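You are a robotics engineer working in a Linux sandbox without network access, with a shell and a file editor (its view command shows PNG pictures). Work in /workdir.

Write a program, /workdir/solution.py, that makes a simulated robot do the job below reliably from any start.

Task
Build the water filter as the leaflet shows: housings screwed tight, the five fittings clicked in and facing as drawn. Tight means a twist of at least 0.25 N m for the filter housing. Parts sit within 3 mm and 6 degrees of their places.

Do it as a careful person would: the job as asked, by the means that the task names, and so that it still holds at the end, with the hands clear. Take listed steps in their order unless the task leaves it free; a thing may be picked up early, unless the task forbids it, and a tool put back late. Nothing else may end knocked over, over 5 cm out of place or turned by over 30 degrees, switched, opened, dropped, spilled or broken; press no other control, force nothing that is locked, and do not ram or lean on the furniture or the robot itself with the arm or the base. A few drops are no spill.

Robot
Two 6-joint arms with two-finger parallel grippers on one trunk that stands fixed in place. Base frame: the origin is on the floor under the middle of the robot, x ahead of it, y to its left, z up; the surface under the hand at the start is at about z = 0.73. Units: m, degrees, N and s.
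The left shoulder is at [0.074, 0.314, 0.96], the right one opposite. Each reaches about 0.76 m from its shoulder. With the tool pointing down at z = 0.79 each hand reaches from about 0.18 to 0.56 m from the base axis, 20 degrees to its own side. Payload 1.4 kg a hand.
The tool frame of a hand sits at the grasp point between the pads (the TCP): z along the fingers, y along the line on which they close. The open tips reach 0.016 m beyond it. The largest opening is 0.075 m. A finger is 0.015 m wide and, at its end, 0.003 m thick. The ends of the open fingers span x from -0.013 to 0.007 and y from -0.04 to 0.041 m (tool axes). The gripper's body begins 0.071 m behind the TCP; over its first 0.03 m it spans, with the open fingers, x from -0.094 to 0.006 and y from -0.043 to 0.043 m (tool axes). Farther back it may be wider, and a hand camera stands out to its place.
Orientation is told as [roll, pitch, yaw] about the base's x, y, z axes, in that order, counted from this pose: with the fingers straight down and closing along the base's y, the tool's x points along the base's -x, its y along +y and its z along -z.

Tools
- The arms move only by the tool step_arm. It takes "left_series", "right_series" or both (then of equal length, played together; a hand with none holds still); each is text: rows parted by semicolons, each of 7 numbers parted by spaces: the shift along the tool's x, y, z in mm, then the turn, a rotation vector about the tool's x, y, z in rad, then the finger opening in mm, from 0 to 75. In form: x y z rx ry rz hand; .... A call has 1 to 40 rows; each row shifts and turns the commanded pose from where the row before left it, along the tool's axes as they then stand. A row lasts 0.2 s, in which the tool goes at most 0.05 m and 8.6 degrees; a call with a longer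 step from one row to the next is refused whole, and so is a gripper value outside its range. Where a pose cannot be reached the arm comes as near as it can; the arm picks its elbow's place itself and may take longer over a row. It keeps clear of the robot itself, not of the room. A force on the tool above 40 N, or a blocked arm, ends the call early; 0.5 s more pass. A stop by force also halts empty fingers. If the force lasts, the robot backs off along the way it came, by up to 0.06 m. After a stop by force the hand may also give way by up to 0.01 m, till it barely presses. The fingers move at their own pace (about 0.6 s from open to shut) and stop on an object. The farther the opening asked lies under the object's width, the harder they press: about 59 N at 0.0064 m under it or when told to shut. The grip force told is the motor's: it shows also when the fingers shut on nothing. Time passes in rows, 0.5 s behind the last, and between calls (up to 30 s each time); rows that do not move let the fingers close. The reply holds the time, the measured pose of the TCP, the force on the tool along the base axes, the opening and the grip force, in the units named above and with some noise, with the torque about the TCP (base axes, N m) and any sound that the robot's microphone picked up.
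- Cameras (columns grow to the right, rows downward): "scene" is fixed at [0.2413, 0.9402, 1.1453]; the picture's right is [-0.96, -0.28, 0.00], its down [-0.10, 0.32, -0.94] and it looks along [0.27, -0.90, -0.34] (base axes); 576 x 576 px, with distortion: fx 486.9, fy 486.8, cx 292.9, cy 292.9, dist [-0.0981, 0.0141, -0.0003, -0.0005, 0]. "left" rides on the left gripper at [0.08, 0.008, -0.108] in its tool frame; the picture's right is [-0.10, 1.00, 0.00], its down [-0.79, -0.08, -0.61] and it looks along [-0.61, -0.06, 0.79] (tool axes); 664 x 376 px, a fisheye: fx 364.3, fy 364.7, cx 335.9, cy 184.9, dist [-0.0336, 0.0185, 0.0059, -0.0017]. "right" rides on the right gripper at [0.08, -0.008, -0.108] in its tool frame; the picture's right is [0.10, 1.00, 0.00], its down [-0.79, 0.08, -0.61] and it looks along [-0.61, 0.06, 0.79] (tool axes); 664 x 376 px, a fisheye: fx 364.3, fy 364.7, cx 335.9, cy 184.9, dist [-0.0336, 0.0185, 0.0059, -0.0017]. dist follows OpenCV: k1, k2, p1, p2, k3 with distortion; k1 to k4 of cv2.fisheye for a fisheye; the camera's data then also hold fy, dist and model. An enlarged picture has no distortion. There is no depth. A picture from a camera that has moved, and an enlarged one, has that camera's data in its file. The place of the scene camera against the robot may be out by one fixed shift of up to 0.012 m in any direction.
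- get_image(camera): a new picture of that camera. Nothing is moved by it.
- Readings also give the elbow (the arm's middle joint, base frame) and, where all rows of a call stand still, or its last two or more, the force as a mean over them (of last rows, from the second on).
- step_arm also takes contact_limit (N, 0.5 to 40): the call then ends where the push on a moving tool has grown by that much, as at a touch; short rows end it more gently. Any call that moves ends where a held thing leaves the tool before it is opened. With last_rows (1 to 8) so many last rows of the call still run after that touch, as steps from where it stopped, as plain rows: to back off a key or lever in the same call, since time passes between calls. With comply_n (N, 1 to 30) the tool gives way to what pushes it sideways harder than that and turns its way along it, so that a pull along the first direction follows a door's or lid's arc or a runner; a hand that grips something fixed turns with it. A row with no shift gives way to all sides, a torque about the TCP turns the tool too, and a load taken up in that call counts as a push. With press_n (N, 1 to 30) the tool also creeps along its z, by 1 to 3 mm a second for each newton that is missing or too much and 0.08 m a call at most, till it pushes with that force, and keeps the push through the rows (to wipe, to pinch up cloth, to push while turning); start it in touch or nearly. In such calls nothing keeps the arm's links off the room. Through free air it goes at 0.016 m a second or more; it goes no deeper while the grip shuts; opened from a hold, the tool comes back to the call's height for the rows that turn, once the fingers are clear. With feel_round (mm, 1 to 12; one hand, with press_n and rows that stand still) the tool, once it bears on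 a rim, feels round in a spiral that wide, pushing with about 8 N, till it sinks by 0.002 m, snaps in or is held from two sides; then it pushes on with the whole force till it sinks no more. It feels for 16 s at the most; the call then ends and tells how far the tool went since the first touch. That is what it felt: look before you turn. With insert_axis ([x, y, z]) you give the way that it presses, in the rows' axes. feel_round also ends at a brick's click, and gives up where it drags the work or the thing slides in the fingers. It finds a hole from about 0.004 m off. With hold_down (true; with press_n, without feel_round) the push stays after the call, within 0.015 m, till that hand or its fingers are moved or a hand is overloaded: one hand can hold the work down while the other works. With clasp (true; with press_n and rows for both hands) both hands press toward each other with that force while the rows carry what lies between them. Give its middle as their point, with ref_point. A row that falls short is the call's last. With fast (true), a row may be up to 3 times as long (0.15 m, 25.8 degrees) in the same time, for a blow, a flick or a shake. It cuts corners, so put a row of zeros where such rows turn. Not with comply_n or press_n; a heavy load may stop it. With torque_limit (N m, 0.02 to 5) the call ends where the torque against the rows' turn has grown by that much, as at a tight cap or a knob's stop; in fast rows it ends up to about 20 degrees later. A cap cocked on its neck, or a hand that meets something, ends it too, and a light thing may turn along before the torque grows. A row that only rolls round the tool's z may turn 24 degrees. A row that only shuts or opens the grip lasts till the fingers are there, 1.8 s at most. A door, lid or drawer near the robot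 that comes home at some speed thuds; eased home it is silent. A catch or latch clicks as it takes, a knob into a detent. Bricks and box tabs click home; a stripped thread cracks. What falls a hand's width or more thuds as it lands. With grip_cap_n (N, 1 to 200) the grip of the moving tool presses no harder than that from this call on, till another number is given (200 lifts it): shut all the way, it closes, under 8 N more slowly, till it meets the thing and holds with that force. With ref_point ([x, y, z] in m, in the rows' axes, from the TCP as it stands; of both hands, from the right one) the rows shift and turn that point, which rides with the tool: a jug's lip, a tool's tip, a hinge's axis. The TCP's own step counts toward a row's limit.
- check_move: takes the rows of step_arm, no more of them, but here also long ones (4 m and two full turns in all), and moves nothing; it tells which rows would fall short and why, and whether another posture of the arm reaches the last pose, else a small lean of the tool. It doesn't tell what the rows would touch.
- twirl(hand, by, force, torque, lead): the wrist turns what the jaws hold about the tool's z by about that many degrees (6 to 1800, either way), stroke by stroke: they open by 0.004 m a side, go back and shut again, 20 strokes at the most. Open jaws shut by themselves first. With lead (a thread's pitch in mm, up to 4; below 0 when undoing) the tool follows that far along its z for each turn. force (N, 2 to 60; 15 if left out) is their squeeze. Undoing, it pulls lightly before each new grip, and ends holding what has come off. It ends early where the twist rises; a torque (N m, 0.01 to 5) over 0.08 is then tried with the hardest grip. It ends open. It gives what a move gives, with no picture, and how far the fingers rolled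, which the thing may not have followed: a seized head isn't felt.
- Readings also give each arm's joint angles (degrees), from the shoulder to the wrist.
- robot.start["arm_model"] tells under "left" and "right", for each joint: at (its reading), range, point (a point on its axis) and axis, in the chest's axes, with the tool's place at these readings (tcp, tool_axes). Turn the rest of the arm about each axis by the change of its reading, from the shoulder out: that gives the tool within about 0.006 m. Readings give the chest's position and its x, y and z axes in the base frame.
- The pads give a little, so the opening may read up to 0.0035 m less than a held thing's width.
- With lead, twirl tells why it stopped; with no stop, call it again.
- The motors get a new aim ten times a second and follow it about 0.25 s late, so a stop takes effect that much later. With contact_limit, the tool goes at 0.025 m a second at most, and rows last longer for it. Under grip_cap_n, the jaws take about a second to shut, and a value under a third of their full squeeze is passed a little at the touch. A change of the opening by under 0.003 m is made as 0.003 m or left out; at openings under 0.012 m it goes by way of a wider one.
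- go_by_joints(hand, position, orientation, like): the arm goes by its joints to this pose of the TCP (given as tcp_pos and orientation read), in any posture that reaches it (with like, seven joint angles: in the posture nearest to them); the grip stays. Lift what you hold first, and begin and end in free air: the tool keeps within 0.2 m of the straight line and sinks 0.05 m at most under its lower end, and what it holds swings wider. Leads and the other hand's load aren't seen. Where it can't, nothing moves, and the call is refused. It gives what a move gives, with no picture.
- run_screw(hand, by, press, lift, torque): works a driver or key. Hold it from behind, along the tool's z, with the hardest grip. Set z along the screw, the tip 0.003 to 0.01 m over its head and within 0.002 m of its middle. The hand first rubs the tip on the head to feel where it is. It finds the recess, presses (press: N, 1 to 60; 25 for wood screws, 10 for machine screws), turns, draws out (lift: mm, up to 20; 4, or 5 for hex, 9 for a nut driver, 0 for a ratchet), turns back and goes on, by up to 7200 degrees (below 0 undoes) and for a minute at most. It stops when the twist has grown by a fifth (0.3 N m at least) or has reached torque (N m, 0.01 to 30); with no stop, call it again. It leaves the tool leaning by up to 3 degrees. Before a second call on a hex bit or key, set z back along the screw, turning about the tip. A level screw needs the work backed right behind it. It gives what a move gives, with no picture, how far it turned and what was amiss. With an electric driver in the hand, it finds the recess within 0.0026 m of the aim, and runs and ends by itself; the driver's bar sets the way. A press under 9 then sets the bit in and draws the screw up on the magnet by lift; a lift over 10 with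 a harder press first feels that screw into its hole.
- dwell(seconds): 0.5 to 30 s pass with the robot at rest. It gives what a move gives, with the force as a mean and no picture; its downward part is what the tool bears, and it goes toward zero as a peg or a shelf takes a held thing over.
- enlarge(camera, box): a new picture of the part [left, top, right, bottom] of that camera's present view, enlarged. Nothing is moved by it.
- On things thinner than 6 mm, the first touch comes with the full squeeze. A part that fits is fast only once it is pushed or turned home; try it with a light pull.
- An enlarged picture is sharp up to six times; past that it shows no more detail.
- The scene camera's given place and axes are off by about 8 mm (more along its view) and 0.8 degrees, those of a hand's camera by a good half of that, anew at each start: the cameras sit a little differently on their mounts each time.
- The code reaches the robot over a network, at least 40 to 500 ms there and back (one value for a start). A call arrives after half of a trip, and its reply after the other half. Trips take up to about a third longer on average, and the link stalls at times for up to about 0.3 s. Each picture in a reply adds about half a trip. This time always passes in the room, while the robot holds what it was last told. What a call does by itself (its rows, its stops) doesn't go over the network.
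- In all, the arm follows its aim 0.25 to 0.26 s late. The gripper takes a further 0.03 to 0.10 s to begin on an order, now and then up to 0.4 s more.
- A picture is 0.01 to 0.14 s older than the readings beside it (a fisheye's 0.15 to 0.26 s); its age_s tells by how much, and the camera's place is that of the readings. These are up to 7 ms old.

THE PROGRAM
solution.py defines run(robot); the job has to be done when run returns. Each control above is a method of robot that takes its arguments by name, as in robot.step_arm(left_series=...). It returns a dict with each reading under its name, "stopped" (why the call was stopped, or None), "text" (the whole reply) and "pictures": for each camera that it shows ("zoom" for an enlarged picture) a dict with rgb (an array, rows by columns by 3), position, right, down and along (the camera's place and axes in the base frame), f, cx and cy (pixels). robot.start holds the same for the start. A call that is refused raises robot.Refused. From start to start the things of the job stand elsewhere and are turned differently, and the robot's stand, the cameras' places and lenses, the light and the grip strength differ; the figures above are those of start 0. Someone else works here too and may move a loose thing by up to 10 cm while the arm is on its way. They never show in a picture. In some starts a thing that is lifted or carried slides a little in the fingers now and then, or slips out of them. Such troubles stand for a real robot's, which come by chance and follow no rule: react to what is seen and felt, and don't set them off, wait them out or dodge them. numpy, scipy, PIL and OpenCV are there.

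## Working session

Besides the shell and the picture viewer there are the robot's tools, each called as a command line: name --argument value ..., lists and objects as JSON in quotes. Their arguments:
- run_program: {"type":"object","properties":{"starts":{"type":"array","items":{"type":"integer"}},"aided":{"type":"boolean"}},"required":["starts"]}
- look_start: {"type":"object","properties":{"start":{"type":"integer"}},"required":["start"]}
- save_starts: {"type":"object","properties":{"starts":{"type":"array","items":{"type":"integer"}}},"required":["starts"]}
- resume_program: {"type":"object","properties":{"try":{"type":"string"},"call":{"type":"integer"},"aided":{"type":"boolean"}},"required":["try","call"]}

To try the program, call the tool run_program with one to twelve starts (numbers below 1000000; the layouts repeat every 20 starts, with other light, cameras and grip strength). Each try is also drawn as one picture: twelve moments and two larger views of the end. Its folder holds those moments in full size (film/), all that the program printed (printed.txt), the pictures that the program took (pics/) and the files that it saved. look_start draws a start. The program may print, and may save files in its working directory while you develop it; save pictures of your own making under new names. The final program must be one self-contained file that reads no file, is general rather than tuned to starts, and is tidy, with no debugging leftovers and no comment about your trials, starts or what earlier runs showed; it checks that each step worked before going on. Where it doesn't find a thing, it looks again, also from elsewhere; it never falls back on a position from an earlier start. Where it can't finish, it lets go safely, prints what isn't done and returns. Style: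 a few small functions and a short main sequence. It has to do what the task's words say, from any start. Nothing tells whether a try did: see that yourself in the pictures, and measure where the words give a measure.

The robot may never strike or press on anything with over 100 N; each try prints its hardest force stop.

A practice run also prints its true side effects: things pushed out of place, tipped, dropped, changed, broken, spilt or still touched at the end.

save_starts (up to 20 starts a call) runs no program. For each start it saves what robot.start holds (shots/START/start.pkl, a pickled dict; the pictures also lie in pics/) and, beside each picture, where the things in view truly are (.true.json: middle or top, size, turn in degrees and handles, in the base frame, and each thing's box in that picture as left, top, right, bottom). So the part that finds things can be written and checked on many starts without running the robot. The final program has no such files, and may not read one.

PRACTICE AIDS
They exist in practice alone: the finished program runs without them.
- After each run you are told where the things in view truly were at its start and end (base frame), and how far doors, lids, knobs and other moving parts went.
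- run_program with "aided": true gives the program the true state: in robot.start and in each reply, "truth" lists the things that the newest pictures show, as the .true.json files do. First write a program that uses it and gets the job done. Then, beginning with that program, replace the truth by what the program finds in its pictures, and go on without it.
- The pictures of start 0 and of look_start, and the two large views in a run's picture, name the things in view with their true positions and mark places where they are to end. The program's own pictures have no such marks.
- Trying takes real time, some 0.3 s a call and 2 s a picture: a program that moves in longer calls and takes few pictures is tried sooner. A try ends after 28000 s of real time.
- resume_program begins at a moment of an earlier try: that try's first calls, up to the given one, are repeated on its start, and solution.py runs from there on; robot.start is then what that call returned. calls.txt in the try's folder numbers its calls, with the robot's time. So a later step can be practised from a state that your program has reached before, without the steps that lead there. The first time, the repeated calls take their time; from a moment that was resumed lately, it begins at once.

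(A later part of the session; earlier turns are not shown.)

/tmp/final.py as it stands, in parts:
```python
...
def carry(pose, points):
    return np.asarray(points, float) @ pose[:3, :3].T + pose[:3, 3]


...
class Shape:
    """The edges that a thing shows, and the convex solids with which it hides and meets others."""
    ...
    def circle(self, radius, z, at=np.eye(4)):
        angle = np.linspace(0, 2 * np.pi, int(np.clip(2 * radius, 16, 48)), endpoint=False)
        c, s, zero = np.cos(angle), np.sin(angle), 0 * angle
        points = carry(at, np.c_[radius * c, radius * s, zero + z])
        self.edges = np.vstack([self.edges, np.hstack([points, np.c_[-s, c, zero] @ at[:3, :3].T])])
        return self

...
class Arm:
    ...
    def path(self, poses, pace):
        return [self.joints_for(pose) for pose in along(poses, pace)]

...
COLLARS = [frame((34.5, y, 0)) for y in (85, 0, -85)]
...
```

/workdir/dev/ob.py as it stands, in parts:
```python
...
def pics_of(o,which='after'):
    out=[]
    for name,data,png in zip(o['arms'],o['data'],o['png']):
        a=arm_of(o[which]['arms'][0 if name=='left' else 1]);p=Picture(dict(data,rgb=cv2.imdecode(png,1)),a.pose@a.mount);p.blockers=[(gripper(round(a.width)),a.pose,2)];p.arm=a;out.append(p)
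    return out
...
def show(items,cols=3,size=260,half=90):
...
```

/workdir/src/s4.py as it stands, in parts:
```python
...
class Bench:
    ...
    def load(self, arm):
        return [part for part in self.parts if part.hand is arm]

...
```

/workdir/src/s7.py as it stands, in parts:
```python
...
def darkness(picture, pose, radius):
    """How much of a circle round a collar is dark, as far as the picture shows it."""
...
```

```bash
cd /workdir && export OMP_NUM_THREADS=1 && cat > /tmp/c.py <<'E'
import sys;sys.path.insert(0,'dev')
from ob import *
items=[]
for d in('runs/054_start77','runs/054_start82','runs/054_start75'):
    for o in [o for o in pickle.load(open(d+'/obs.pkl','rb')) if o['tag']=='press_ring'][:4]:
        p=pics_of(o)[0];c=min(COLLARS,key=lambda c:np.linalg.norm(c[:2,3]-carry(p.arm.pose,(0,0,60))[:2]))
        items.append((p,[(Shape().circle(27.8,2).edges,c),(Shape().circle(37,2).edges,c)],c[:3,3],d[-2:]+' %.2f'%darkness(p,c,27.8)))
show(items,4,380,130)
E
python3 /tmp/c.py; grep -B9 -A7 'held thing left' runs/054_start84/out.txt | cut -c1-175 | head -120
```

```text
HOLD ring 1 left z 18 lean 36 head -0 spin -40 mark -16.2
 94 seize b0.88 [-0.9 0.3 -1.0] ring 1 0.81 d[-0.8 0.8 0.3] at[-138.9 369.5 -21.6 0.1 -0.1 -0.0] T-138,368,-20/-90.0/0 w18.5
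 101 take b0.93 [-0.9 0.5 -0.8] ring 1 0.72 d[-1.3 -0.2 -1.7] at[-138.2 369.5 23.5 -0.5 -0.7 0.1] T-136,368,26/-92.0/1 w4.3
 103 hook_ring b0.87 [-0.3 -0.1 -0.7] ring 1 0.71 d[0.2 0.2 -0.5] at[27.8 -91.3 41.1 19.0 -7.3 -40.1] T28,-93,43/-132.0/20 w4.3
    ~ 106 hook_ring -40 [-5.2 -6.3 -1.4] M 0.05 w4.3
    ~ 107 hook_ring -40 [-5.2 -5.9 0.5] M -0.02 w4.3
 108 hook_ring b0.79 [-0.5 0.3 -0.3] ring 1 0.62 d[-0.1 -0.2 0.3] at[34.5 -83.6 13.3 5.6 -2.4 -40.7] T34,-85,15/-133.0/6 w4.3
 112 leave b0.91 [-0.1 -0.8 -0.0] ring 1 0.50 d[0.0 0.0 -0.0] at[34.5 -85.0 -0.0 -0.0 -0.0 -0.0] T36,-85,2/-133.0/0 w19.3
    rub 116 [-8.0 7.9 1.8 1.6 2.3 0.3]
  # 118 stopped in row 4 (left hand): the held thing left the tool; the comman {'stopped in row 4 (left hand)': 'the held thing left the tool; the commanded pose is now the me
Trying again: the left arm was held up (stopped in row 4 (left hand): the held thing left the tool; the commanded pose is now the measured one).
HOLD ring 1 left z 18 lean 36 head -10 spin -30 mark -29.0
    rub 134 [-6.4 4.0 5.2 1.2 1.8 -0.1]
 137 press_ring b0.90 [-0.6 -0.1 -0.4] w50.5
    down 1.00 T36,-85,2/-133.0/0
STEP fit_on_peg_sedimentcartridge call 138 t340 cpu113
HOLD sediment cartridge left z 64 lean 40 head 10 spin -30 mark -0.5
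 140 seize b1.00 [-0.2 0.5 -0.3] sediment  0.73 d[-0.3 0.1 -0.2] at[62.7 290.6 -30.0 -0.1 0.1 -0.0] T62,290,21/-90.0/0 w54.5
--
    ~ 367 swing -45 [-1.4 0.1 1.0] M 0.2 w54.4
    ~ 368 swing -65 [1.0 -3.1 1.3] M 0.33 w54.0
    ~ 374 swing 32 [0.9 -0.2 2.0] M 0.14 w53.9
    ~ 375 swing 12 [7.1 2.2 1.3] M 0.3 w54.0
    ~ 376 swing 9 [8.4 1.8 0.9] M 0.22 w53.6
    ~ 377 swing -11 [14.3 -2.8 3.1] M 0.31 w52.3
    ~ 378 swing -14 [14.7 -1.3 3.4] M 0.46 w52.2
    ~ 379 swing -17 [15.1 -2.5 4.9] M 0.35 w52.1
    ~ 380 swing -20 [15.7 -4.5 7.1] M 0.09 w50.7
  # 381 stopped in row 7 (left hand): the held thing left the tool; the comman {'stopped in row 7 (left hand)': 'the held thing left the tool; the commanded pose is now the me
Trying again: the left arm was held up (stopped in row 7 (left hand): the held thing left the tool; the commanded pose is now the measured one).
STROKE left 46 35 -65
 393 tighten b0.97 [1.5 1.4 1.3] housing 1 0.38 d[-0.3 -0.3 1.4] at[34.2 84.9 13.8 0.6 0.6 60.0] T34,86,71/-40.0/0 0.93 0.99 w68.1
    ~ 397 swing -65 [6.9 -18.1 11.4] M 0.22 w45.1
    ~ 402 swing -65 [7.8 -19.4 12.1] M 0.18 w43.7
  # 404 stopped in row 4 (left hand): the held thing left the tool; the comman {'stopped in row 4 (left hand)': 'the held thing left the tool; the commanded pose is now the me
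Trying again: the left arm was held up (stopped in row 4 (left hand): the held thing left the tool; the commanded pose is now the measured one).
STROKE left 46 35 -65
 416 tighten b0.96 [0.9 -0.8 0.7] housing 1 0.36 d[-0.1 0.1 2.0] at[34.1 85.0 15.7 0.0 0.6 60.0] T34,86,71/-41.0/0 0.97 0.97 w68.3
  # 420 stopped in row 17 (left hand): the held thing left the tool; the comma {'stopped in row 17 (left hand)': 'the held thing left the tool; the commanded pose is now the m
Trying again: the left arm was held up (stopped in row 17 (left hand): the held thing left the tool; the commanded pose is now the measured one).
  # 421 stopped in row 1 (left hand): the held thing left the tool; the comman {'stopped in row 1 (left hand)': 'the held thing left the tool; the commanded pose is now the me
STROKE left 46 35 -65
 430 tighten b0.95 [0.7 -1.0 0.7] housing 1 0.43 d[0.1 0.2 1.4] at[34.2 85.2 17.2 -0.4 0.2 60.0] T34,86,71/-42.0/0 0.97 0.98 w67.8
    ~ 434 swing -65 [4.6 -8.5 3.1] M 0.5 w53.5
    ~ 439 swing -65 [4.4 -8.8 2.5] M 0.26 w53.0
    ~ 444 swing -65 [7.4 -17.3 11.3] M 0.15 w44.9
    ~ 451 swing -65 [3.6 -5.5 2.5] M 0.29 w53.6
    ~ 456 swing -65 [1.3 1.4 0.5] M 0.27 w54.2
```

```bash
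cd /workdir; ls; wc -l src/*.py; cat /tmp/c.py
```

```text
dev
pics
runs
shots
solution.py
src
src_050
src_053
src_old1
start0
  339 src/s1.py
  298 src/s2.py
  141 src/s3.py
  236 src/s4.py
  114 src/s5.py
  214 src/s6.py
  370 src/s7.py
 1712 total
import sys;sys.path.insert(0,'dev')
from ob import *
items=[]
for d in('runs/054_start77','runs/054_start82','runs/054_start75'):
    for o in [o for o in pickle.load(open(d+'/obs.pkl','rb')) if o['tag']=='press_ring'][:4]:
        p=pics_of(o)[0];c=min(COLLARS,key=lambda c:np.linalg.norm(c[:2,3]-carry(p.arm.pose,(0,0,60))[:2]))
        items.append((p,[(Shape().circle(27.8,2).edges,c),(Shape().circle(37,2).edges,c)],c[:3,3],d[-2:]+' %.2f'%darkness(p,c,27.8)))
show(items,4,380,130)
```

View /tmp/m.png

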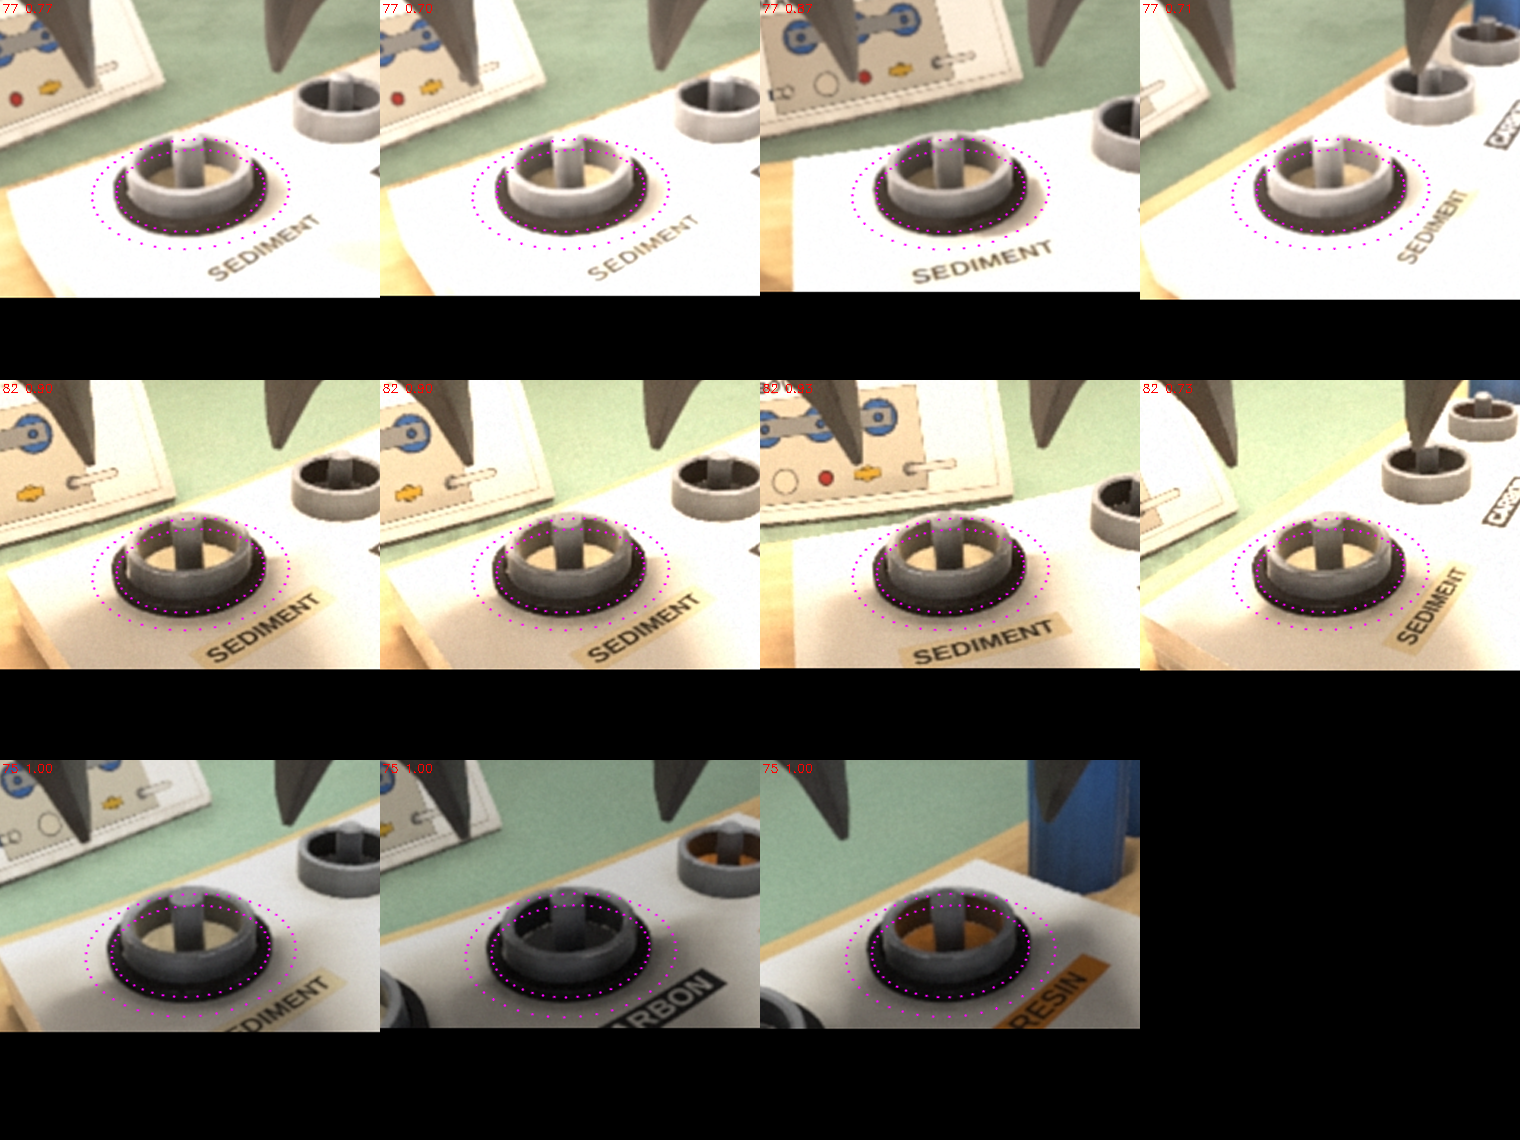

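```bash
cd /workdir; cat src/s7.py
```

```text
# ---------------------------------------------------------------- the steps of the leaflet

SNUG, TIGHT = 0.13, 0.4  # N m of twist on a housing, beyond that of the free thread


def hook_ring(bench, part, collar, side=1):
    """The ring is barely wider than its collar: hook its free side over the rim, pull it tight and let it fall.
    The collar's pose is turned to the hand's heading; side tells whether the ring's left or right wall is held."""
    arm, turn = part.hand, yaw_of(inverse(part.place))

    def hooked(pull, height, tilt):
        ring = collar @ frame((0, side * (pull - 22.85), RING.mouth + height), (side * tilt, 0, 0))
        return carried_to(part, turned_by(ring @ frame((0, side * 23.7, 0)), -turn))
    bench.travel(arm, hooked(-7, 18, 20))
    for _ in range(6):
        check_grip(part)
        bench.observe([arm], [part])
        arm.settle(hooked(-7, -6, 20), (1, 2.5, 1.5), 22)
        arm.move(hooked(9, -6, 20), pace=3, free=False)
        fingertip = carry(inverse(part.place), FINGERTIP)[2]
        arm.move(hooked(9, -5.5 - fingertip, 7.5), pace=3, free=False)
        bench.observe([arm], [part])
        aside, ahead = (inverse(collar) @ part.pose)[:2, 3]
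        if abs(aside) < 1.8 and 0.2 < side * ahead < 4:
            return leave(bench, part, part.goal, FIXED)
        arm.move(hooked(-3, 8, 12), hooked(-7, 18, 20), pace=6)
    raise Trouble(f"the {part.name} does not go over its collar")


def darkness(picture, pose, radius):
    """How much of a circle round a collar is dark, as far as the picture shows it."""
    def brightness(points):
        colours, shown = picture.colours(points)
        return colours[shown & ~BASE.shape.hides(points, picture.pose[:3, 3], 1)].max(1)
    circle = brightness(carry(pose, Shape().circle(radius, 2).edges[:, :3]))
    beside = brightness(Shape().circle(37, 2, frame((*pose[:2, 3], 0))).edges[:, :3])
    return np.mean(circle < 0.35 * np.median(beside)) if min(len(circle), len(beside)) > 12 else 0


def press_ring(bench, arm, collar, force):
    """A falling ring may wedge at a slant: press it down with the fingers astride the collar, and look at it."""
    arm.opening, astride = 50.5, collar @ hand_pose((0, 0, 0), 36) @ frame(-FINGERTIP)
    bench.park(bench.other(arm))
    bench.travel(arm, raised(astride, 36))
    arm.settle(raised(astride, 22), (2.5, 1.2, 3), 14)
    arm.rub(astride, collar[:3, 3], np.outer((22, 19, 16, 13, 10, 8, 6, 5), (0, 0, 1)), force)
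    arm.ease()
    arm.move(raised(astride, 22), backed(raised(astride, 12)), pace=6)
    return bench.observe([arm])[0]


def rehook_ring(bench, part, arm, collar, picture):
    """Take a ring by the side that hangs on the rim, and hook it on anew."""
    def hanging(way):
        side, turn = way
        return darkness(picture, turned_by(collar, turn) @ frame((0, -side, 8.5), (18 * side, 0, 0)), 26)

    def grasp(side, turn):
        return turned_by(collar, turn) @ hand_pose((-5, 24.5 * side, 34), 30)
    ways = itertools.product((1, -1), range(-30, 31, 15))
    side, turn = max((way for way in ways if leeway(arm.joints_for(grasp(*way))) > 8), key=hanging, default=(1, 0))
    arm.opening = 17
    arm.settle(grasp(side, turn), (2, 1.5, 1), 20)
    arm.grip(0, RING.squeeze)
    place = inverse(arm.pose) @ turned_by(collar, turn) @ frame((0, -1.5 * side, 12.5), (9 * side, 0, 0))
    with suppress(Stopped):  # the ring may stay behind
        arm.move(raised(arm.pose, 20), pace=4)
    if grips(arm, RING):
        part.hand, part.place, part.spread = arm, place, RING.held
        hook_ring(bench, part, collar, side)


def fit_ring(bench, part):
    """Lay a ring round its collar, and make sure that it lies on the base all round."""
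    hold = choose_hold(bench, part, raised(part.goal, RING.mouth), 25, roll=20)
    collar = turned_by(part.socket, yaw_of(hold.grasp) + hold.spin)
    if part.spread != FIXED:
        take(bench, part, hold)
        hook_ring(bench, part, collar)
    for turn, force in ((0, 2), (0, 6), (20, 7), (-20, 7), (0, 8), (20, 8), (-20, 8)):
        picture = press_ring(bench, hold.arm, turned_by(collar, turn), force)
        if darkness(picture, part.goal, 27.8) > 0.96:
            return
        if force > 2 and not turn:
            rehook_ring(bench, part, hold.arm, collar, picture)
    raise Trouble(f"the {part.name} is not seated")


def fit_on_peg(bench, part):
    """Stand a cartridge on its spigot, or a cap on its cartridge."""
    marks, goal = [other for other in bench.beneath(part) if other.kind is not RING], part.goal
    for cartridge in marks:
        goal = frame((*carry(cartridge.pose, (0, 0, 100))[:2], part.kind.seat))
    hold = choose_hold(bench, part, goal, 40)
    take(bench, part, hold)
    goal = turned_by(goal, hold.spin)
    bring(bench, part, goal, marks, watched=False)
    sink(part, goal)
    check_down(part, goal)
    leave(bench, part, goal)
    check_seated(bench, part, goal)


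def landmarks(bench, part):
    """The cartridges and housings on the other collars: they stay in view where the base is hidden."""
    tallest = {}
    for other in sorted(bench.parts, key=lambda other: other.shape.skin[:, 2].max()):
        if other is not part and other.spread == SEATED and other.kind.stands == BOARD:
            tallest[round(other.pose[1, 3] / 85)] = other
    return [other for other in tallest.values() if other not in bench.beneath(part) or part.kind is BRACE]


def fit_housing(bench, part):
    """Lower a housing over its cartridge onto the start of its thread."""
    hold = choose_hold(bench, part, raised(part.goal, 5), 120)
    take(bench, part, hold)
    goal = turned_by(part.goal, hold.spin)
    bring(bench, part, goal, landmarks(bench, part), over=116)
    hold.arm.push(carried_to(part, raised(goal, 6)), goal[:3, 3], 5)
    leave(bench, part, raised(goal, 7))
    check_seated(bench, part, raised(goal, 7), 2)


def choose_stroke(bench, part):
    """The arm, the lean and the headings with which a housing can be turned farthest in one stroke."""
    cloud, strokes = bench.cloud([part, *bench.beneath(part)]), []
    for arm, lean in itertools.product(bench.arms, (46, 52, 58)):
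        def free(heading):
            pose = screwing_pose(part, lean, heading)
            return leeway(arm.joints_for(pose)) > 17 and bench.room(pose, cloud, 68) > 9
        runs = [list(run) for fits, run in itertools.groupby(range(90, -91, -5), free) if fits]
        strokes += [(arm, lean, run) for run in runs]
    if not strokes:
        raise Trouble(f"the {part.name} is out of reach")
    arm, lean, run = max(strokes, key=lambda stroke: len(stroke[2]))
    return arm, lean, run[max(0, len(run) - 21) // 2:][:21]


def screwing_pose(part, lean, heading):
    return turned_by(part.socket, heading) @ hand_pose((-3, 0, 111), lean)


def swing(arm, part, lean, start, end, down=0):
    """Turn the hand about a housing from one heading to another, and return the twist that is read."""
    headings = np.linspace(start, end, 2 + int(abs(end - start) / 8))[1:]
    arm.move(*[raised(screwing_pose(part, lean, heading), -down) for heading in headings], pace=45, free=not down)
    return arm.reply[f"{arm.name}_moment"][2]


def screw_down(arm, part, lean, headings):
    """Turn a housing, stroke by stroke, till the twist has risen by well over 0.25 N m, and tell whether it has.
    The squeeze is kept so low that the pads slip before the thread comes to harm."""
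    first, last, heading = headings[0], headings[-1], headings[len(headings) // 2]
    idle, turned, twist, squeeze = [], 0, 0, 21
    while twist < TIGHT and turned < 1700 and squeeze < 50:
        swing(arm, part, lean, heading, first)
        arm.grip(0, squeeze)
        heading, slips = first, 0
        while heading > last and twist < TIGHT and slips < 6:
            step = min(heading - last, 3 if twist > SNUG else 20 if turned > 800 else 100)
            reading = swing(arm, part, lean, heading, heading - step, down=2)
            twist = reading - np.median(idle) if idle else 0
            if twist < SNUG:
                idle.append(reading)
            else:
                slips += 1
            heading, turned = heading - step, turned + step
        squeeze += 7 * (slips == 6)
        arm.ease()
        arm.grip(66)
    return twist >= TIGHT


def tighten(bench, part):
    """Screw a housing tight, and make sure that it has gone all the way down."""
    arm, lean, headings = choose_stroke(bench, part)
    pose = screwing_pose(part, lean, headings[len(headings) // 2])
    bench.park(bench.other(arm))
    arm.opening = 68
    bench.travel(arm, backed(pose))
    bench.observe([arm], [part, *landmarks(bench, part)])
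    arm.move(pose, pace=8)
    tight = screw_down(arm, part, lean, headings)
    arm.move(backed(arm.pose), pace=8)
    part.place = part.goal
    bench.observe([arm], [part, *landmarks(bench, part)])
    if not tight:
        raise Trouble(f"the {part.name} does not get tight")
    check_seated(bench, part, part.goal)


def fit_brace(bench, part):
    """The pegs are at the edge of the arms' reach, so the brace goes on tipped a little toward the robot."""
    goal = part.goal @ frame(turn=(0, -9, 0))
    part.place = turned_by(part.place, 180 * round(-yaw_of(part.place) / 180))
    hold = choose_hold(bench, part, goal, 30, spin_cost=np.inf)
    take(bench, part, hold)
    bring(bench, part, goal, landmarks(bench, part), over=18)
    sink(part, raised(part.goal @ frame(turn=(0, -5, 0)), 2))
    check_down(part, part.goal, 7)
    leave(bench, part, part.goal)
    check_seated(bench, part, part.goal)


def start_fitting(bench, part):
    """Stand a fitting in its port. It stays in the hand unless it had to be brought turned aside."""
    hold = choose_hold(bench, part, part.goal, 35, spin_cost=15)
    take(bench, part, hold)
    bench.sounds.clear()
    goal = turned_by(part.goal, hold.spin)
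    bring(bench, part, goal)
    hold.arm.push(carried_to(part, raised(goal, 2.5)), goal[:3, 3], 4)
    check_down(part, goal, 9.5)
    part.home = raised(goal, 2.5)
    if hold.spin:
        leave(bench, part, part.home)


def hold_in_port(bench, part, kind=None):
    """Take hold of a fitting that stands in its port."""
    part.kind = kind or part.kind.in_port or part.kind
    seize(bench, part, choose_hold(bench, part, raised(part.goal, height_over(part, part.goal)), 0, spin_cost=np.inf))


def turn_square(bench, part):
    """Turn a held fitting in its port to face as drawn.
    If it has clicked in, its catch has to let go first: it is twisted the way that the wrist has more room for."""
    arm, goal = part.hand, raised(part.goal, height_over(part, part.goal))

    def twisted(angle, start=yaw_of(part.pose)):
        return carried_to(part, turned_by(goal, start + angle))
    way = max((1, -1), key=lambda way: leeway(arm.joints_for(twisted(24 * way))))
    for angle in range(8, 25, 2):
        if bench.clicked():
            arm.move(twisted(way * angle), pace=12, free=False)
    arm.move(carried_to(part, goal), pace=12, free=False)
    part.home = part.pose


def click_in(bench, part):
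    """Push a fitting harder and harder till it is heard to click."""
    for force in (10, 24, 28, 32, 36, 38, 38):
        if bench.clicked():
            break
        if not part.hand:
            hold_in_port(bench, part)
            turn_square(bench, part)
        check_grip(part)
        if part.kind is TAP:  # its round column may twist between the pads
            bench.observe(bench.arms, [part])
        part.hand.push(carried_to(part, raised(part.goal, 2)), part.goal[:3, 3], force)
        if part.hand.adrift:
            leave(bench, part, raised(part.goal, 2))
    if part.hand:
        leave(bench, part, part.goal)
    if not bench.clicked():
        raise Trouble(f"the {part.name} does not click in")


def feel_facing(bench, part):
    """Chrome mirrors false edges, so the tap's facing is felt, with its spout between the pads."""
    hold_in_port(bench, part, SPOUT)
    part.hand.ease()
    x, y, _ = carry(inverse(part.goal), part.hand.pose[:3, 3])
    part.place = inverse(part.hand.pose) @ turned_by(part.goal, np.degrees(np.arctan2(x, -y)))


def fit_fitting(bench, part):
    """Click a fitting in and make sure that it faces as drawn; else turn it and click it in anew."""
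    for _ in range(3):
        click_in(bench, part)
        if part.name == "tap":
            feel_facing(bench, part)
        elif part.share > 0.45 and abs(yaw_of(part.pose)) > 4:
            hold_in_port(bench, part)
        square = not part.hand or abs(yaw_of(part.pose)) < 4.3
        if not square:
            turn_square(bench, part)
        if part.hand:
            leave(bench, part, part.goal)
        if square and bench.clicked():
            return
    raise Trouble(f"the {part.name} does not face as drawn")


# ---------------------------------------------------------------- the job


def clear_hands(bench):
    """Put down what is held, open the fingers and take both hands away."""
    for arm in bench.arms:
        for part in bench.load(arm):
            with suppress(Trouble):
                put_back(bench, part)
            part.pass_to(None, STANDING)
        with suppress(Trouble):
            arm.ease()
            arm.grip(min(OPEN, arm.width + 14))
            arm.move(raised(arm.pose, 20), pace=5)
    for arm in bench.arms * 2:
        with suppress(Trouble):
            bench.park(arm)


def do(bench, step, *parts):
    """Do a step, with up to three fresh beginnings."""
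    for left in (3, 2, 1, 0):
        try:
            return step(bench, *parts)
        except Trouble as trouble:
            if not left:
                raise
            print(f"Trying again: {trouble}.")
            clear_hands(bench)
            if isinstance(trouble, Missing):
                search(bench, *parts)


def parts_of_the_kit():
    """All parts by name, those that are easiest to find first."""
    parts = [Part(f"{name} {k + 1}", kind) for name, kind in (("housing", HOUSING), ("cap", CAP)) for k in range(3)]
    parts += [Part(f"{name} cartridge", replace(CARTRIDGE, paint=paint), COLLARS[k])
              for name, paint, k in (("resin", ORANGE, 2), ("carbon", BLACK, 1), ("sediment", CREAM, 0))]
    parts += [Part(f"ring {k + 1}", RING) for k in range(3)] + [Part("brace", BRACE, COLLARS[1])]
    parts += [Part(name, kind, PORTS[k]) for name, kind, k in
              (("drain", DRAIN, 2), ("valve", VALVE, 3), ("gauge", GAUGE, 1), ("tap", TAP, 4), ("elbow", ELBOW, 0))]
    return {part.name: part for part in parts}


def share_out(parts):
    """Give each of the parts that are alike a collar."""
    for kind in (RING, CAP):
        alike = sorted((part for part in parts if part.kind is kind), key=lambda part: part.pose[1, 3])
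        for part, collar in zip(alike, COLLARS):
            part.socket = collar
    outer, middle, inner = sorted((part for part in parts if part.kind is HOUSING), key=lambda part: part.pose[1, 3])
    outer.socket, inner.socket, middle.socket = COLLARS


def steps_of_the_leaflet(parts):
    """Screwing may shift the base, so the parts that still wait then are measured against it anew."""
    def in_turn(word):
        return sorted((part for part in parts.values() if word in part.name), key=lambda part: -part.socket[1, 3])
    fittings = [parts[name] for name in ("drain", "valve", "gauge", "elbow", "tap")]
    steps = [(fit_ring, part) for part in in_turn("ring")]
    steps += [(fit_on_peg, part) for part in in_turn("cartridge") + in_turn("cap")]
    steps += [(step, part) for part in in_turn("housing") for step in (fit_housing, tighten)]
    steps += [(search, *(part for part in parts.values() if part.kind is BRACE or part in fittings))]
    steps += [(fit_brace, parts["brace"])]
    return steps + [(step, part) for part in fittings for step in (start_fitting, fit_fitting)]


def run(robot):
    bench, parts = Bench(robot), parts_of_the_kit()
    steps = [(search, *parts.values())]
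    try:
        do(bench, *steps[0])
        share_out(parts.values())
        steps = steps_of_the_leaflet(parts)
        while steps:
            do(bench, *steps[0])
            steps.pop(0)
        print("The filter is built.")
    except (Trouble, robot.Refused) as trouble:
        undone = dict.fromkeys(part.name for _, *involved in steps for part in involved)
        print(f"Given up: {trouble}. Not fitted: {', '.join(undone)}.")
    with suppress(Trouble, robot.Refused):
        clear_hands(bench)
```

```bash
cd /workdir; cat src/s6.py; cat dev/ob.py
```

```text
# ---------------------------------------------------------------- taking and leaving


class Missing(Trouble):
    """A part is not where it was thought to be."""


def backed(pose, distance=45):
    """The hand's pose a little above this one and drawn back along the fingers."""
    return raised(pose, 10) @ frame((0, 0, -distance))


def carried_to(part, pose):
    """The hand's pose that brings the part it holds to this pose."""
    return pose @ inverse(part.place)


def height_over(part, pose):
    return part.pose[2, 3] - pose[2, 3]


@dataclass
class Hold:
    """A way to take a part, and how far round from its socket's axes the part is then set down."""
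    arm: Arm
    grasp: np.ndarray
    spin: float
    mark: float


def choose_hold(bench, part, goal, rise, spin_cost=0, roll=0):
    """The most comfortable way to take a part and to bring it down onto the goal from a height."""
    kind, start, holds = part.kind, upright(part.pose), []
    cloud, width = bench.surroundings([part, *bench.beneath(part)], [start, goal]), min(OPEN, kind.width + 16)
    for arm, grip, lean in itertools.product(bench.arms, kind.grips, kind.leans):
        def grasp(heading, roll=0):
            return frame(turn=(0, 0, heading)) @ frame(turn=(roll, 0, 0)) @ hand_pose(grip, lean)

        def marks(headings, poses_for, push=0):
            return {heading: bench.comfort(arm, poses_for(heading), cloud, width, push) for heading in headings}
        takes = marks(kind.headings, lambda heading: [start @ grasp(heading), backed(start @ grasp(heading))])
        if max(takes.values()) > -np.inf:
            sets = marks(HEADINGS if spin_cost < np.inf else kind.headings, lambda heading: [
                raised(goal, share * rise) @ grasp(heading, share * roll) for share in (0, 0.5, 1)], kind.push)
            for first, last in itertools.product(takes, sets):
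                mark = takes[first] + sets[last] - (spin_cost if last != first else 0)
                holds.append(Hold(arm, grasp(first), last - first, mark))
    if all(hold.mark == -np.inf for hold in holds):
        raise Trouble(f"the {part.name} is out of reach")
    return max(holds, key=lambda hold: hold.mark)


def grips(arm, kind):
    return abs(arm.width - kind.width) < 2.5 + 0.08 * kind.width


def check_grip(part):
    """Make sure that the fingers are still shut on the part."""
    if not grips(part.hand, part.kind):
        part.hand, part.place, part.spread = None, part.home, STANDING
        raise Missing(f"the {part.name} is not in the fingers")


def seize(bench, part, hold):
    """Shut the hand on a part."""
    arm, kind = hold.arm, part.kind
    bench.park(bench.other(arm))
    arm.opening = min(OPEN, kind.width + kind.gape)
    bench.travel(arm, backed(upright(part.pose) @ hold.grasp))
    bench.observe([arm], [part])
    if part.share < 0.4:
        raise Missing(f"the {part.name} is not where it was")
    arm.settle(upright(part.pose) @ hold.grasp, (2, 2, 1 if kind is RING else 2), 10)
    arm.grip(0, kind.squeeze)
    arm.drive([], 3)
    part.pass_to(arm, kind.held)
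    if kind is not RING:
        part.place[1, 3] = inverse(hold.grasp)[1, 3]
    part.home = upright(part.pose)
    check_grip(part)


def rises(part, height):
    """Pull a held part up gently, and tell whether it comes."""
    start = part.pose
    part.hand.move(raised(part.hand.pose, height), pace=4)
    return height_over(part, start) > height / 5


def take(bench, part, hold):
    """Lift a part, and measure how it lies in the fingers."""
    seize(bench, part, hold)
    arm, gripped = hold.arm, part.place
    if rises(part, 20):
        arm.move(raised(arm.pose, 20), pace=8)
        check_grip(part)
        bench.observe([arm], [part])
    if height_over(part, part.home) < 15:
        raise Trouble(f"the {part.name} does not come up")
    if np.linalg.norm(between(gripped, part.place)[:3]) > 10:
        raise Trouble(f"the {part.name} has slid in the fingers")


def leave(bench, part, pose, spread=SEATED):
    """Let go of a part that rests at about this pose, draw the hand back and look at it."""
    arm = part.hand
    arm.ease()
    part.hand, part.place, part.spread = None, pose, spread
    arm.grip(min(OPEN, part.kind.width + 14))
    arm.move(raised(arm.pose, 10), backed(arm.pose), pace=8)
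    if arm.stretched:
        arm.move(frame((-20, 0, 0)) @ arm.pose, pace=8)
    bench.observe([arm], [part])


def zigzag(arm, start, reach):
    """Points that sweep a patch from side to side. They work toward the shoulder: the other way, the wrist digs in."""
    count = np.arange(12 * reach + 7)
    points = np.c_[start - count / 6, reach * np.sin(np.pi * count / 3 + 0.5), 0 * count]
    return carry(frame(turn=(0, 0, -arm.side * arm.joints[0])), points)


def land(part, mouth, reach, firmly):
    """Set a held part on its socket's rim and return the points to sweep. Set down firmly, it lands a little beyond
    its aim; left to sink from just above, it skids toward the shoulder."""
    arm, offsets = part.hand, zigzag(part.hand, reach - 1.2 * firmly, reach)
    if firmly:
        arm.lower(frame(offsets[0]) @ carried_to(part, raised(mouth, -1)), 10)
    else:
        arm.settle(frame(offsets[0]) @ carried_to(part, raised(mouth, 2.5)), (1.3, 1.3, 2), 8)
    return offsets


def enter(bench, part, mouth, arms, marks=()):
    """Bring a held part down into its socket, which it meets at the pose mouth, by sliding it about on the rim.
    A stem catches in its hole rather than drops, so it is tried with a light push every so often."""
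    arm = part.hand
    for attempt, reach in enumerate((1.5, 2.5, 2.5, 2.5, 1.5, 3.5, 2.5, 3.5, 3.5, 5)):
        arm.lower(carried_to(part, raised(mouth, 8)), 10)
        check_grip(part)
        bench.observe(arms, [part, *marks])
        offsets = land(part, mouth, reach, firmly=attempt % 2 == 0)
        for first in range(0, len(offsets) - 1, 12):
            arm.rub(carried_to(part, raised(mouth, -1.5)), mouth[:3, 3], offsets[first:first + 13], 2.5)
            if part.kind.push:
                arm.push(raised(arm.pose, -5), mouth[:3, 3], 4)
            if height_over(part, mouth) < -part.kind.depth:
                return arm.ease()
        arm.ease()
        if not rises(part, 10):  # its socket has taken it after all
            return arm.ease()
    raise Trouble(f"the {part.name} does not go in")


def bring(bench, part, goal, marks=(), watched=True, over=22):
    """Carry a held part to a height over the mouth of its socket and start it into it."""
    arm, mouth = part.hand, raised(goal, part.kind.mouth - part.kind.seat)
    hands = [carried_to(part, raised(mouth, z)) for z in (8, over / 2, over)] + [carried_to(part, goal)]
    bench.travel(arm, carried_to(part, raised(mouth, over)))
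    arms = [arm] + (bench.watch(part, raised(mouth, 8), hands + [backed(hands[-1])]) if watched else [])
    check_grip(part)
    bench.observe(arms, [part, *marks])
    if over > 40:
        arm.settle(carried_to(part, raised(mouth, over - 20)), (1.5, 1.5, 3), 16)
        arm.move(carried_to(part, raised(mouth, 26)), pace=5)
        bench.observe(arms, [part, *marks])
    enter(bench, part, mouth, arms, marks)


def sink(part, goal):
    """Let a part down in its socket as far as it goes."""
    arm = part.hand
    arm.move(carried_to(part, raised(goal, -3)), pace=3, free=False)
    for force in (4, 8):
        if height_over(part, goal) > 2.5:
            check_grip(part)
            arm.push(carried_to(part, goal), goal[:3, 3], force)


def check_down(part, pose, allowed=5):
    """Make sure that a held part has gone down to this pose, before it is let go."""
    if height_over(part, pose) > allowed:
        raise Trouble(f"the {part.name} does not go down")


def check_seated(bench, part, pose, allowed=2.5):
    """Make sure that a part has been seen at this pose; in doubt, both hands take another look."""
    def seated():
        return part.share > 0.45 and abs(height_over(part, pose)) < allowed
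    if not seated():
        part.place = pose
        bench.observe(bench.arms, [part])
    if not seated():
        raise Trouble(f"the {part.name} is not seated")


def put_back(bench, part):
    """Stand a held part where it was taken from."""
    arm = part.hand
    check_grip(part)
    arm.ease()
    if np.linalg.norm(between(part.home, part.pose)[:3]) > 15:
        if not rises(part, 20):
            raise Trouble(f"the {part.name} is stuck")
        bench.travel(arm, carried_to(part, raised(part.home, 25)))
        bench.observe([arm], [part])
        if part.kind.push:
            enter(bench, part, raised(part.home, part.kind.mouth), [arm])
        else:
            arm.settle(carried_to(part, raised(part.home, 4)), (1.3, 1.3, 2), 20)
    sink(part, part.home)
    leave(bench, part, part.home, STANDING)
import sys,pickle,glob,numpy as np,cv2
sys.path.insert(0,'/workdir')
import solution as S
from solution import *
ST=pickle.load(open('/workdir/shots/7/start.pkl','rb'))
class R0:
    start=ST;n=0
def arm_of(d):
    a=Arm(R0,d['name'],[]);a.__dict__.update(d);a.weight=weight_levers(a.joints,a.side);return a
def pics_of(o,which='after'):
    out=[]
    for name,data,png in zip(o['arms'],o['data'],o['png']):
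        a=arm_of(o[which]['arms'][0 if name=='left' else 1]);p=Picture(dict(data,rgb=cv2.imdecode(png,1)),a.pose@a.mount);p.blockers=[(gripper(round(a.width)),a.pose,2)];p.arm=a;out.append(p)
    return out
def bench_of(o,which='st'):
    b=Bench(R0);P=known(b)
    for a,d in zip(b.arms,o[which]['arms']):a.__dict__.update(d);a.weight=weight_levers(a.joints,a.side)
    b.parts=[]
    for n,d in o[which]['parts'].items():
        p=P.get(n) or Part(n,BRACE if n.endswith('b') else HOUSING);p.__dict__.update(d);P[n]=p;b.parts.append(p)
        if p.hand:p.hand=getattr(b,p.hand)
    for name,data,png in zip(o['arms'],o['data'],o['png']):
        a=getattr(b,name);a.picture=lambda a=a,data=data,png=png:Picture(dict(data,rgb=cv2.imdecode(png,1)),a.pose@a.mount)
    return b,P,[getattr(b,n) for n in o['arms']]
def show(items,cols=3,size=260,half=90):
    ims=[]
    for p,sets,c,txt in items:
        u=p.project(carry(inverse(p.pose),c));k=size/2/half
        M=np.array([[-k,0,size/2+k*u[0]],[0,-k,size/2+k*u[1]]]);im=cv2.warpAffine(np.ascontiguousarray(p.data['rgb'][...,::-1]),M,(size,size),flags=cv2.INTER_CUBIC)
        for e,pose in sets:
            for v in p.project(carry(inverse(p.pose)@pose,e[:,:3])):cv2.circle(im,tuple(np.round((M@np.r_[v,1])*16).astype(int).tolist()),10,(255,0,255),-1,cv2.LINE_AA,4)
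        cv2.putText(im,txt,(2,12),0,.4,(0,0,255),1);ims.append(im)
    while len(ims)%cols:ims.append(0*ims[0])
    cv2.imwrite('/tmp/m.png',np.vstack([np.hstack(ims[i:i+cols]) for i in range(0,len(ims),cols)]))
exec(open('/workdir/dev/pfit.py').read())
def survey(d,limit=10):
    """re-runs the first survey's observations with the present code"""
    obs=[o for o in pickle.load(open(d+'/obs.pkl','rb'))[:limit] if o['tag']=='look_round'];pics=[];last={};sh=[]
    for o in obs:
        b,P,(a,)=bench_of(o);b.parts=[]
        if a.name in last:
            a.errors,a.doubt,j=last[a.name];a.forget(np.abs(a.joints-j).max())
        pics+=S._obs(b,[a]);last[a.name]=a.errors,a.doubt,a.joints;sh.append('%.2f'%b.base.share)
    return b,pics,sh
```

```bash
cd /workdir; cat dev/trace.py; ls runs | sed 's/_start.*//' | sort | uniq -c | tail -30
```

```text
import sys,functools
SPY=[];OBS=[]
def _wrap():
    global press_ring,feel_facing,_obs,choose_hold,choose_stroke,do,locate,find_base,run,_run
    _obs=obs=Bench.observe
    def observe(b,arms,parts=(),**k):
        st=state(b);A=[a.pose for a in arms];Q=[p.place for p in parts];pics=obs(b,arms,parts,**k);tag=sys._getframe(1).f_code.co_name
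        print(' %d %s b%.2f'%(arms[0].robot.n,tag,b.base.share),*[f1(between(P,a.pose)[:3]) for P,a in zip(A,arms)],*['%s %.2f d%s at%s %s'%(p.name[:9],p.share,f1(between(q,p.place)[:3]),f1(pv(p.pose)),tr(b,p) or'') for p,q in list(zip(parts,Q))[:1]],*['%.2f'%p.share for p in parts[1:]],'w%.1f'%arms[0].width)
        for a,pic in zip(arms,pics):snap(a.robot,pic,(parts[0].name[:9] if parts else '')+'_'+tag+'_'+a.name[0],[(p.edges_in(pic,b.blockers(p,a)),p.pose) for p in[b.base,*parts]])
        OBS.append(dict(st=st,tag=tag,arms=[a.name for a in arms],parts=[p.name for p in parts],truth=arms[0].robot.truth,data=[{k:v for k,v in p.data.items() if k!='rgb'} for p in pics],png=[cv2.imencode('.png',np.ascontiguousarray(p.data['rgb']))[1] for p in pics],after=state(b)))
        return pics
    Bench.observe=observe
    mv=Arm.move
    def move(a,*g,**k):
        mv(a,*g,**k);tag=sys._getframe(1).f_code.co_name
        if k.get('free')==False:print('    ~',a.robot.n,tag,'%.0f'%yaw_of(g[-1]),f1(between(g[-1],a.pose)[:3]),'M',a.reply[a.name+'_moment'][2],'w%.1f'%a.width)
    Arm.move=move
    rb=Arm.rub
    def rub(a,P,*g):
        rb(a,P,*g);print('    rub',a.robot.n,f1(between(P,a.pose)))
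    Arm.rub=rub
    pu=Arm.push
    def push(a,P,pt,F):
        n=len(a.sounds);pu(a,P,pt,F);print('    push',a.robot.n,-F,f1(between(P,a.pose)),*a.sounds[n:])
    Arm.push=push
    wa=Bench.watch
    def watch(b,*a):
        r=wa(b,*a);print('  eye',f1(r[0].pose[:3,3]) if r else 'NONE');return r
    Bench.watch=watch
    ch,cs,d,lo,fb=choose_hold,choose_stroke,do,locate,find_base
    def choose_hold(b,part,*a,**k):
        h=ch(b,part,*a,**k)
        print('HOLD',part.name,h.arm.name,'z %.0f lean %.0f head %.0f spin %.0f mark %.1f'%(h.grasp[2,3],np.degrees(np.arccos(-h.grasp[2,2])),yaw_of(h.grasp),h.spin,h.mark))
        return h
    def choose_stroke(b,part):
        r=cs(b,part);print('STROKE',r[0].name,r[1],r[2][0],r[2][-1]);return r
    def do(b,step,part,*more):
        r=b.left.robot;tag='%s_%s'%(step.__name__,part.name.replace(' ',''))
        b.left.drive([],1);save(b,tag);print('STEP',tag,'call',r.n,'t%.0f cpu%.0f'%(b.left.reply['clock'],time.process_time()))
        return d(b,step,part,*more)
    def locate(b,part,pics,*sl):
        lo(b,part,pics,*sl);print('  found',part.name,'%.2f'%part.share,f1(pv(part.pose)[[0,1,5]]+(*O[:2],0)) if part in b.parts else 'NO')
    def find_base(b,a):
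        fb(b,a);print('  base',a.name,a.placed,'%.2f'%b.base.share,f1(a.errors[:12]))
    pr=press_ring
    def press_ring(b,a,c,f):
        r=pr(b,a,c,f);print('    down %.2f'%darkness(r,c,27.8),truth(SPY[0],'sealing',c[:3,3]+O));return r
    ff=feel_facing
    def feel_facing(b,p):
        ff(b,p);print('TOUCH %.1f'%yaw_of(p.pose))
    _run=run
    def run(robot,f=None):
        robot=Spy(robot);SPY[:]=[robot]
        try:(f or (globals().get('trial') or (carry_on if robot.start['clock']>1 else _run)))(robot)
        except Exception:print(traceback.format_exc())
        print('END t%.0f cpu%.0f'%(robot.last.get('clock',0),time.process_time()));pickle.dump(LOG,open('log.pkl','wb'));pickle.dump(OBS,open('obs.pkl','wb'))
_wrap()
      1 025
      1 026
      1 027
      3 028
      1 029
      2 030
      2 031
      1 032
      1 033
      1 034
      1 035
      1 036
     12 037
      2 038
      6 039
      8 040
      6 041
      6 042
      2 043
      3 044
     12 045
      4 046
      6 047
      6 048
      6 049
     12 050
      4 051
     12 052
     12 053
     12 054
```

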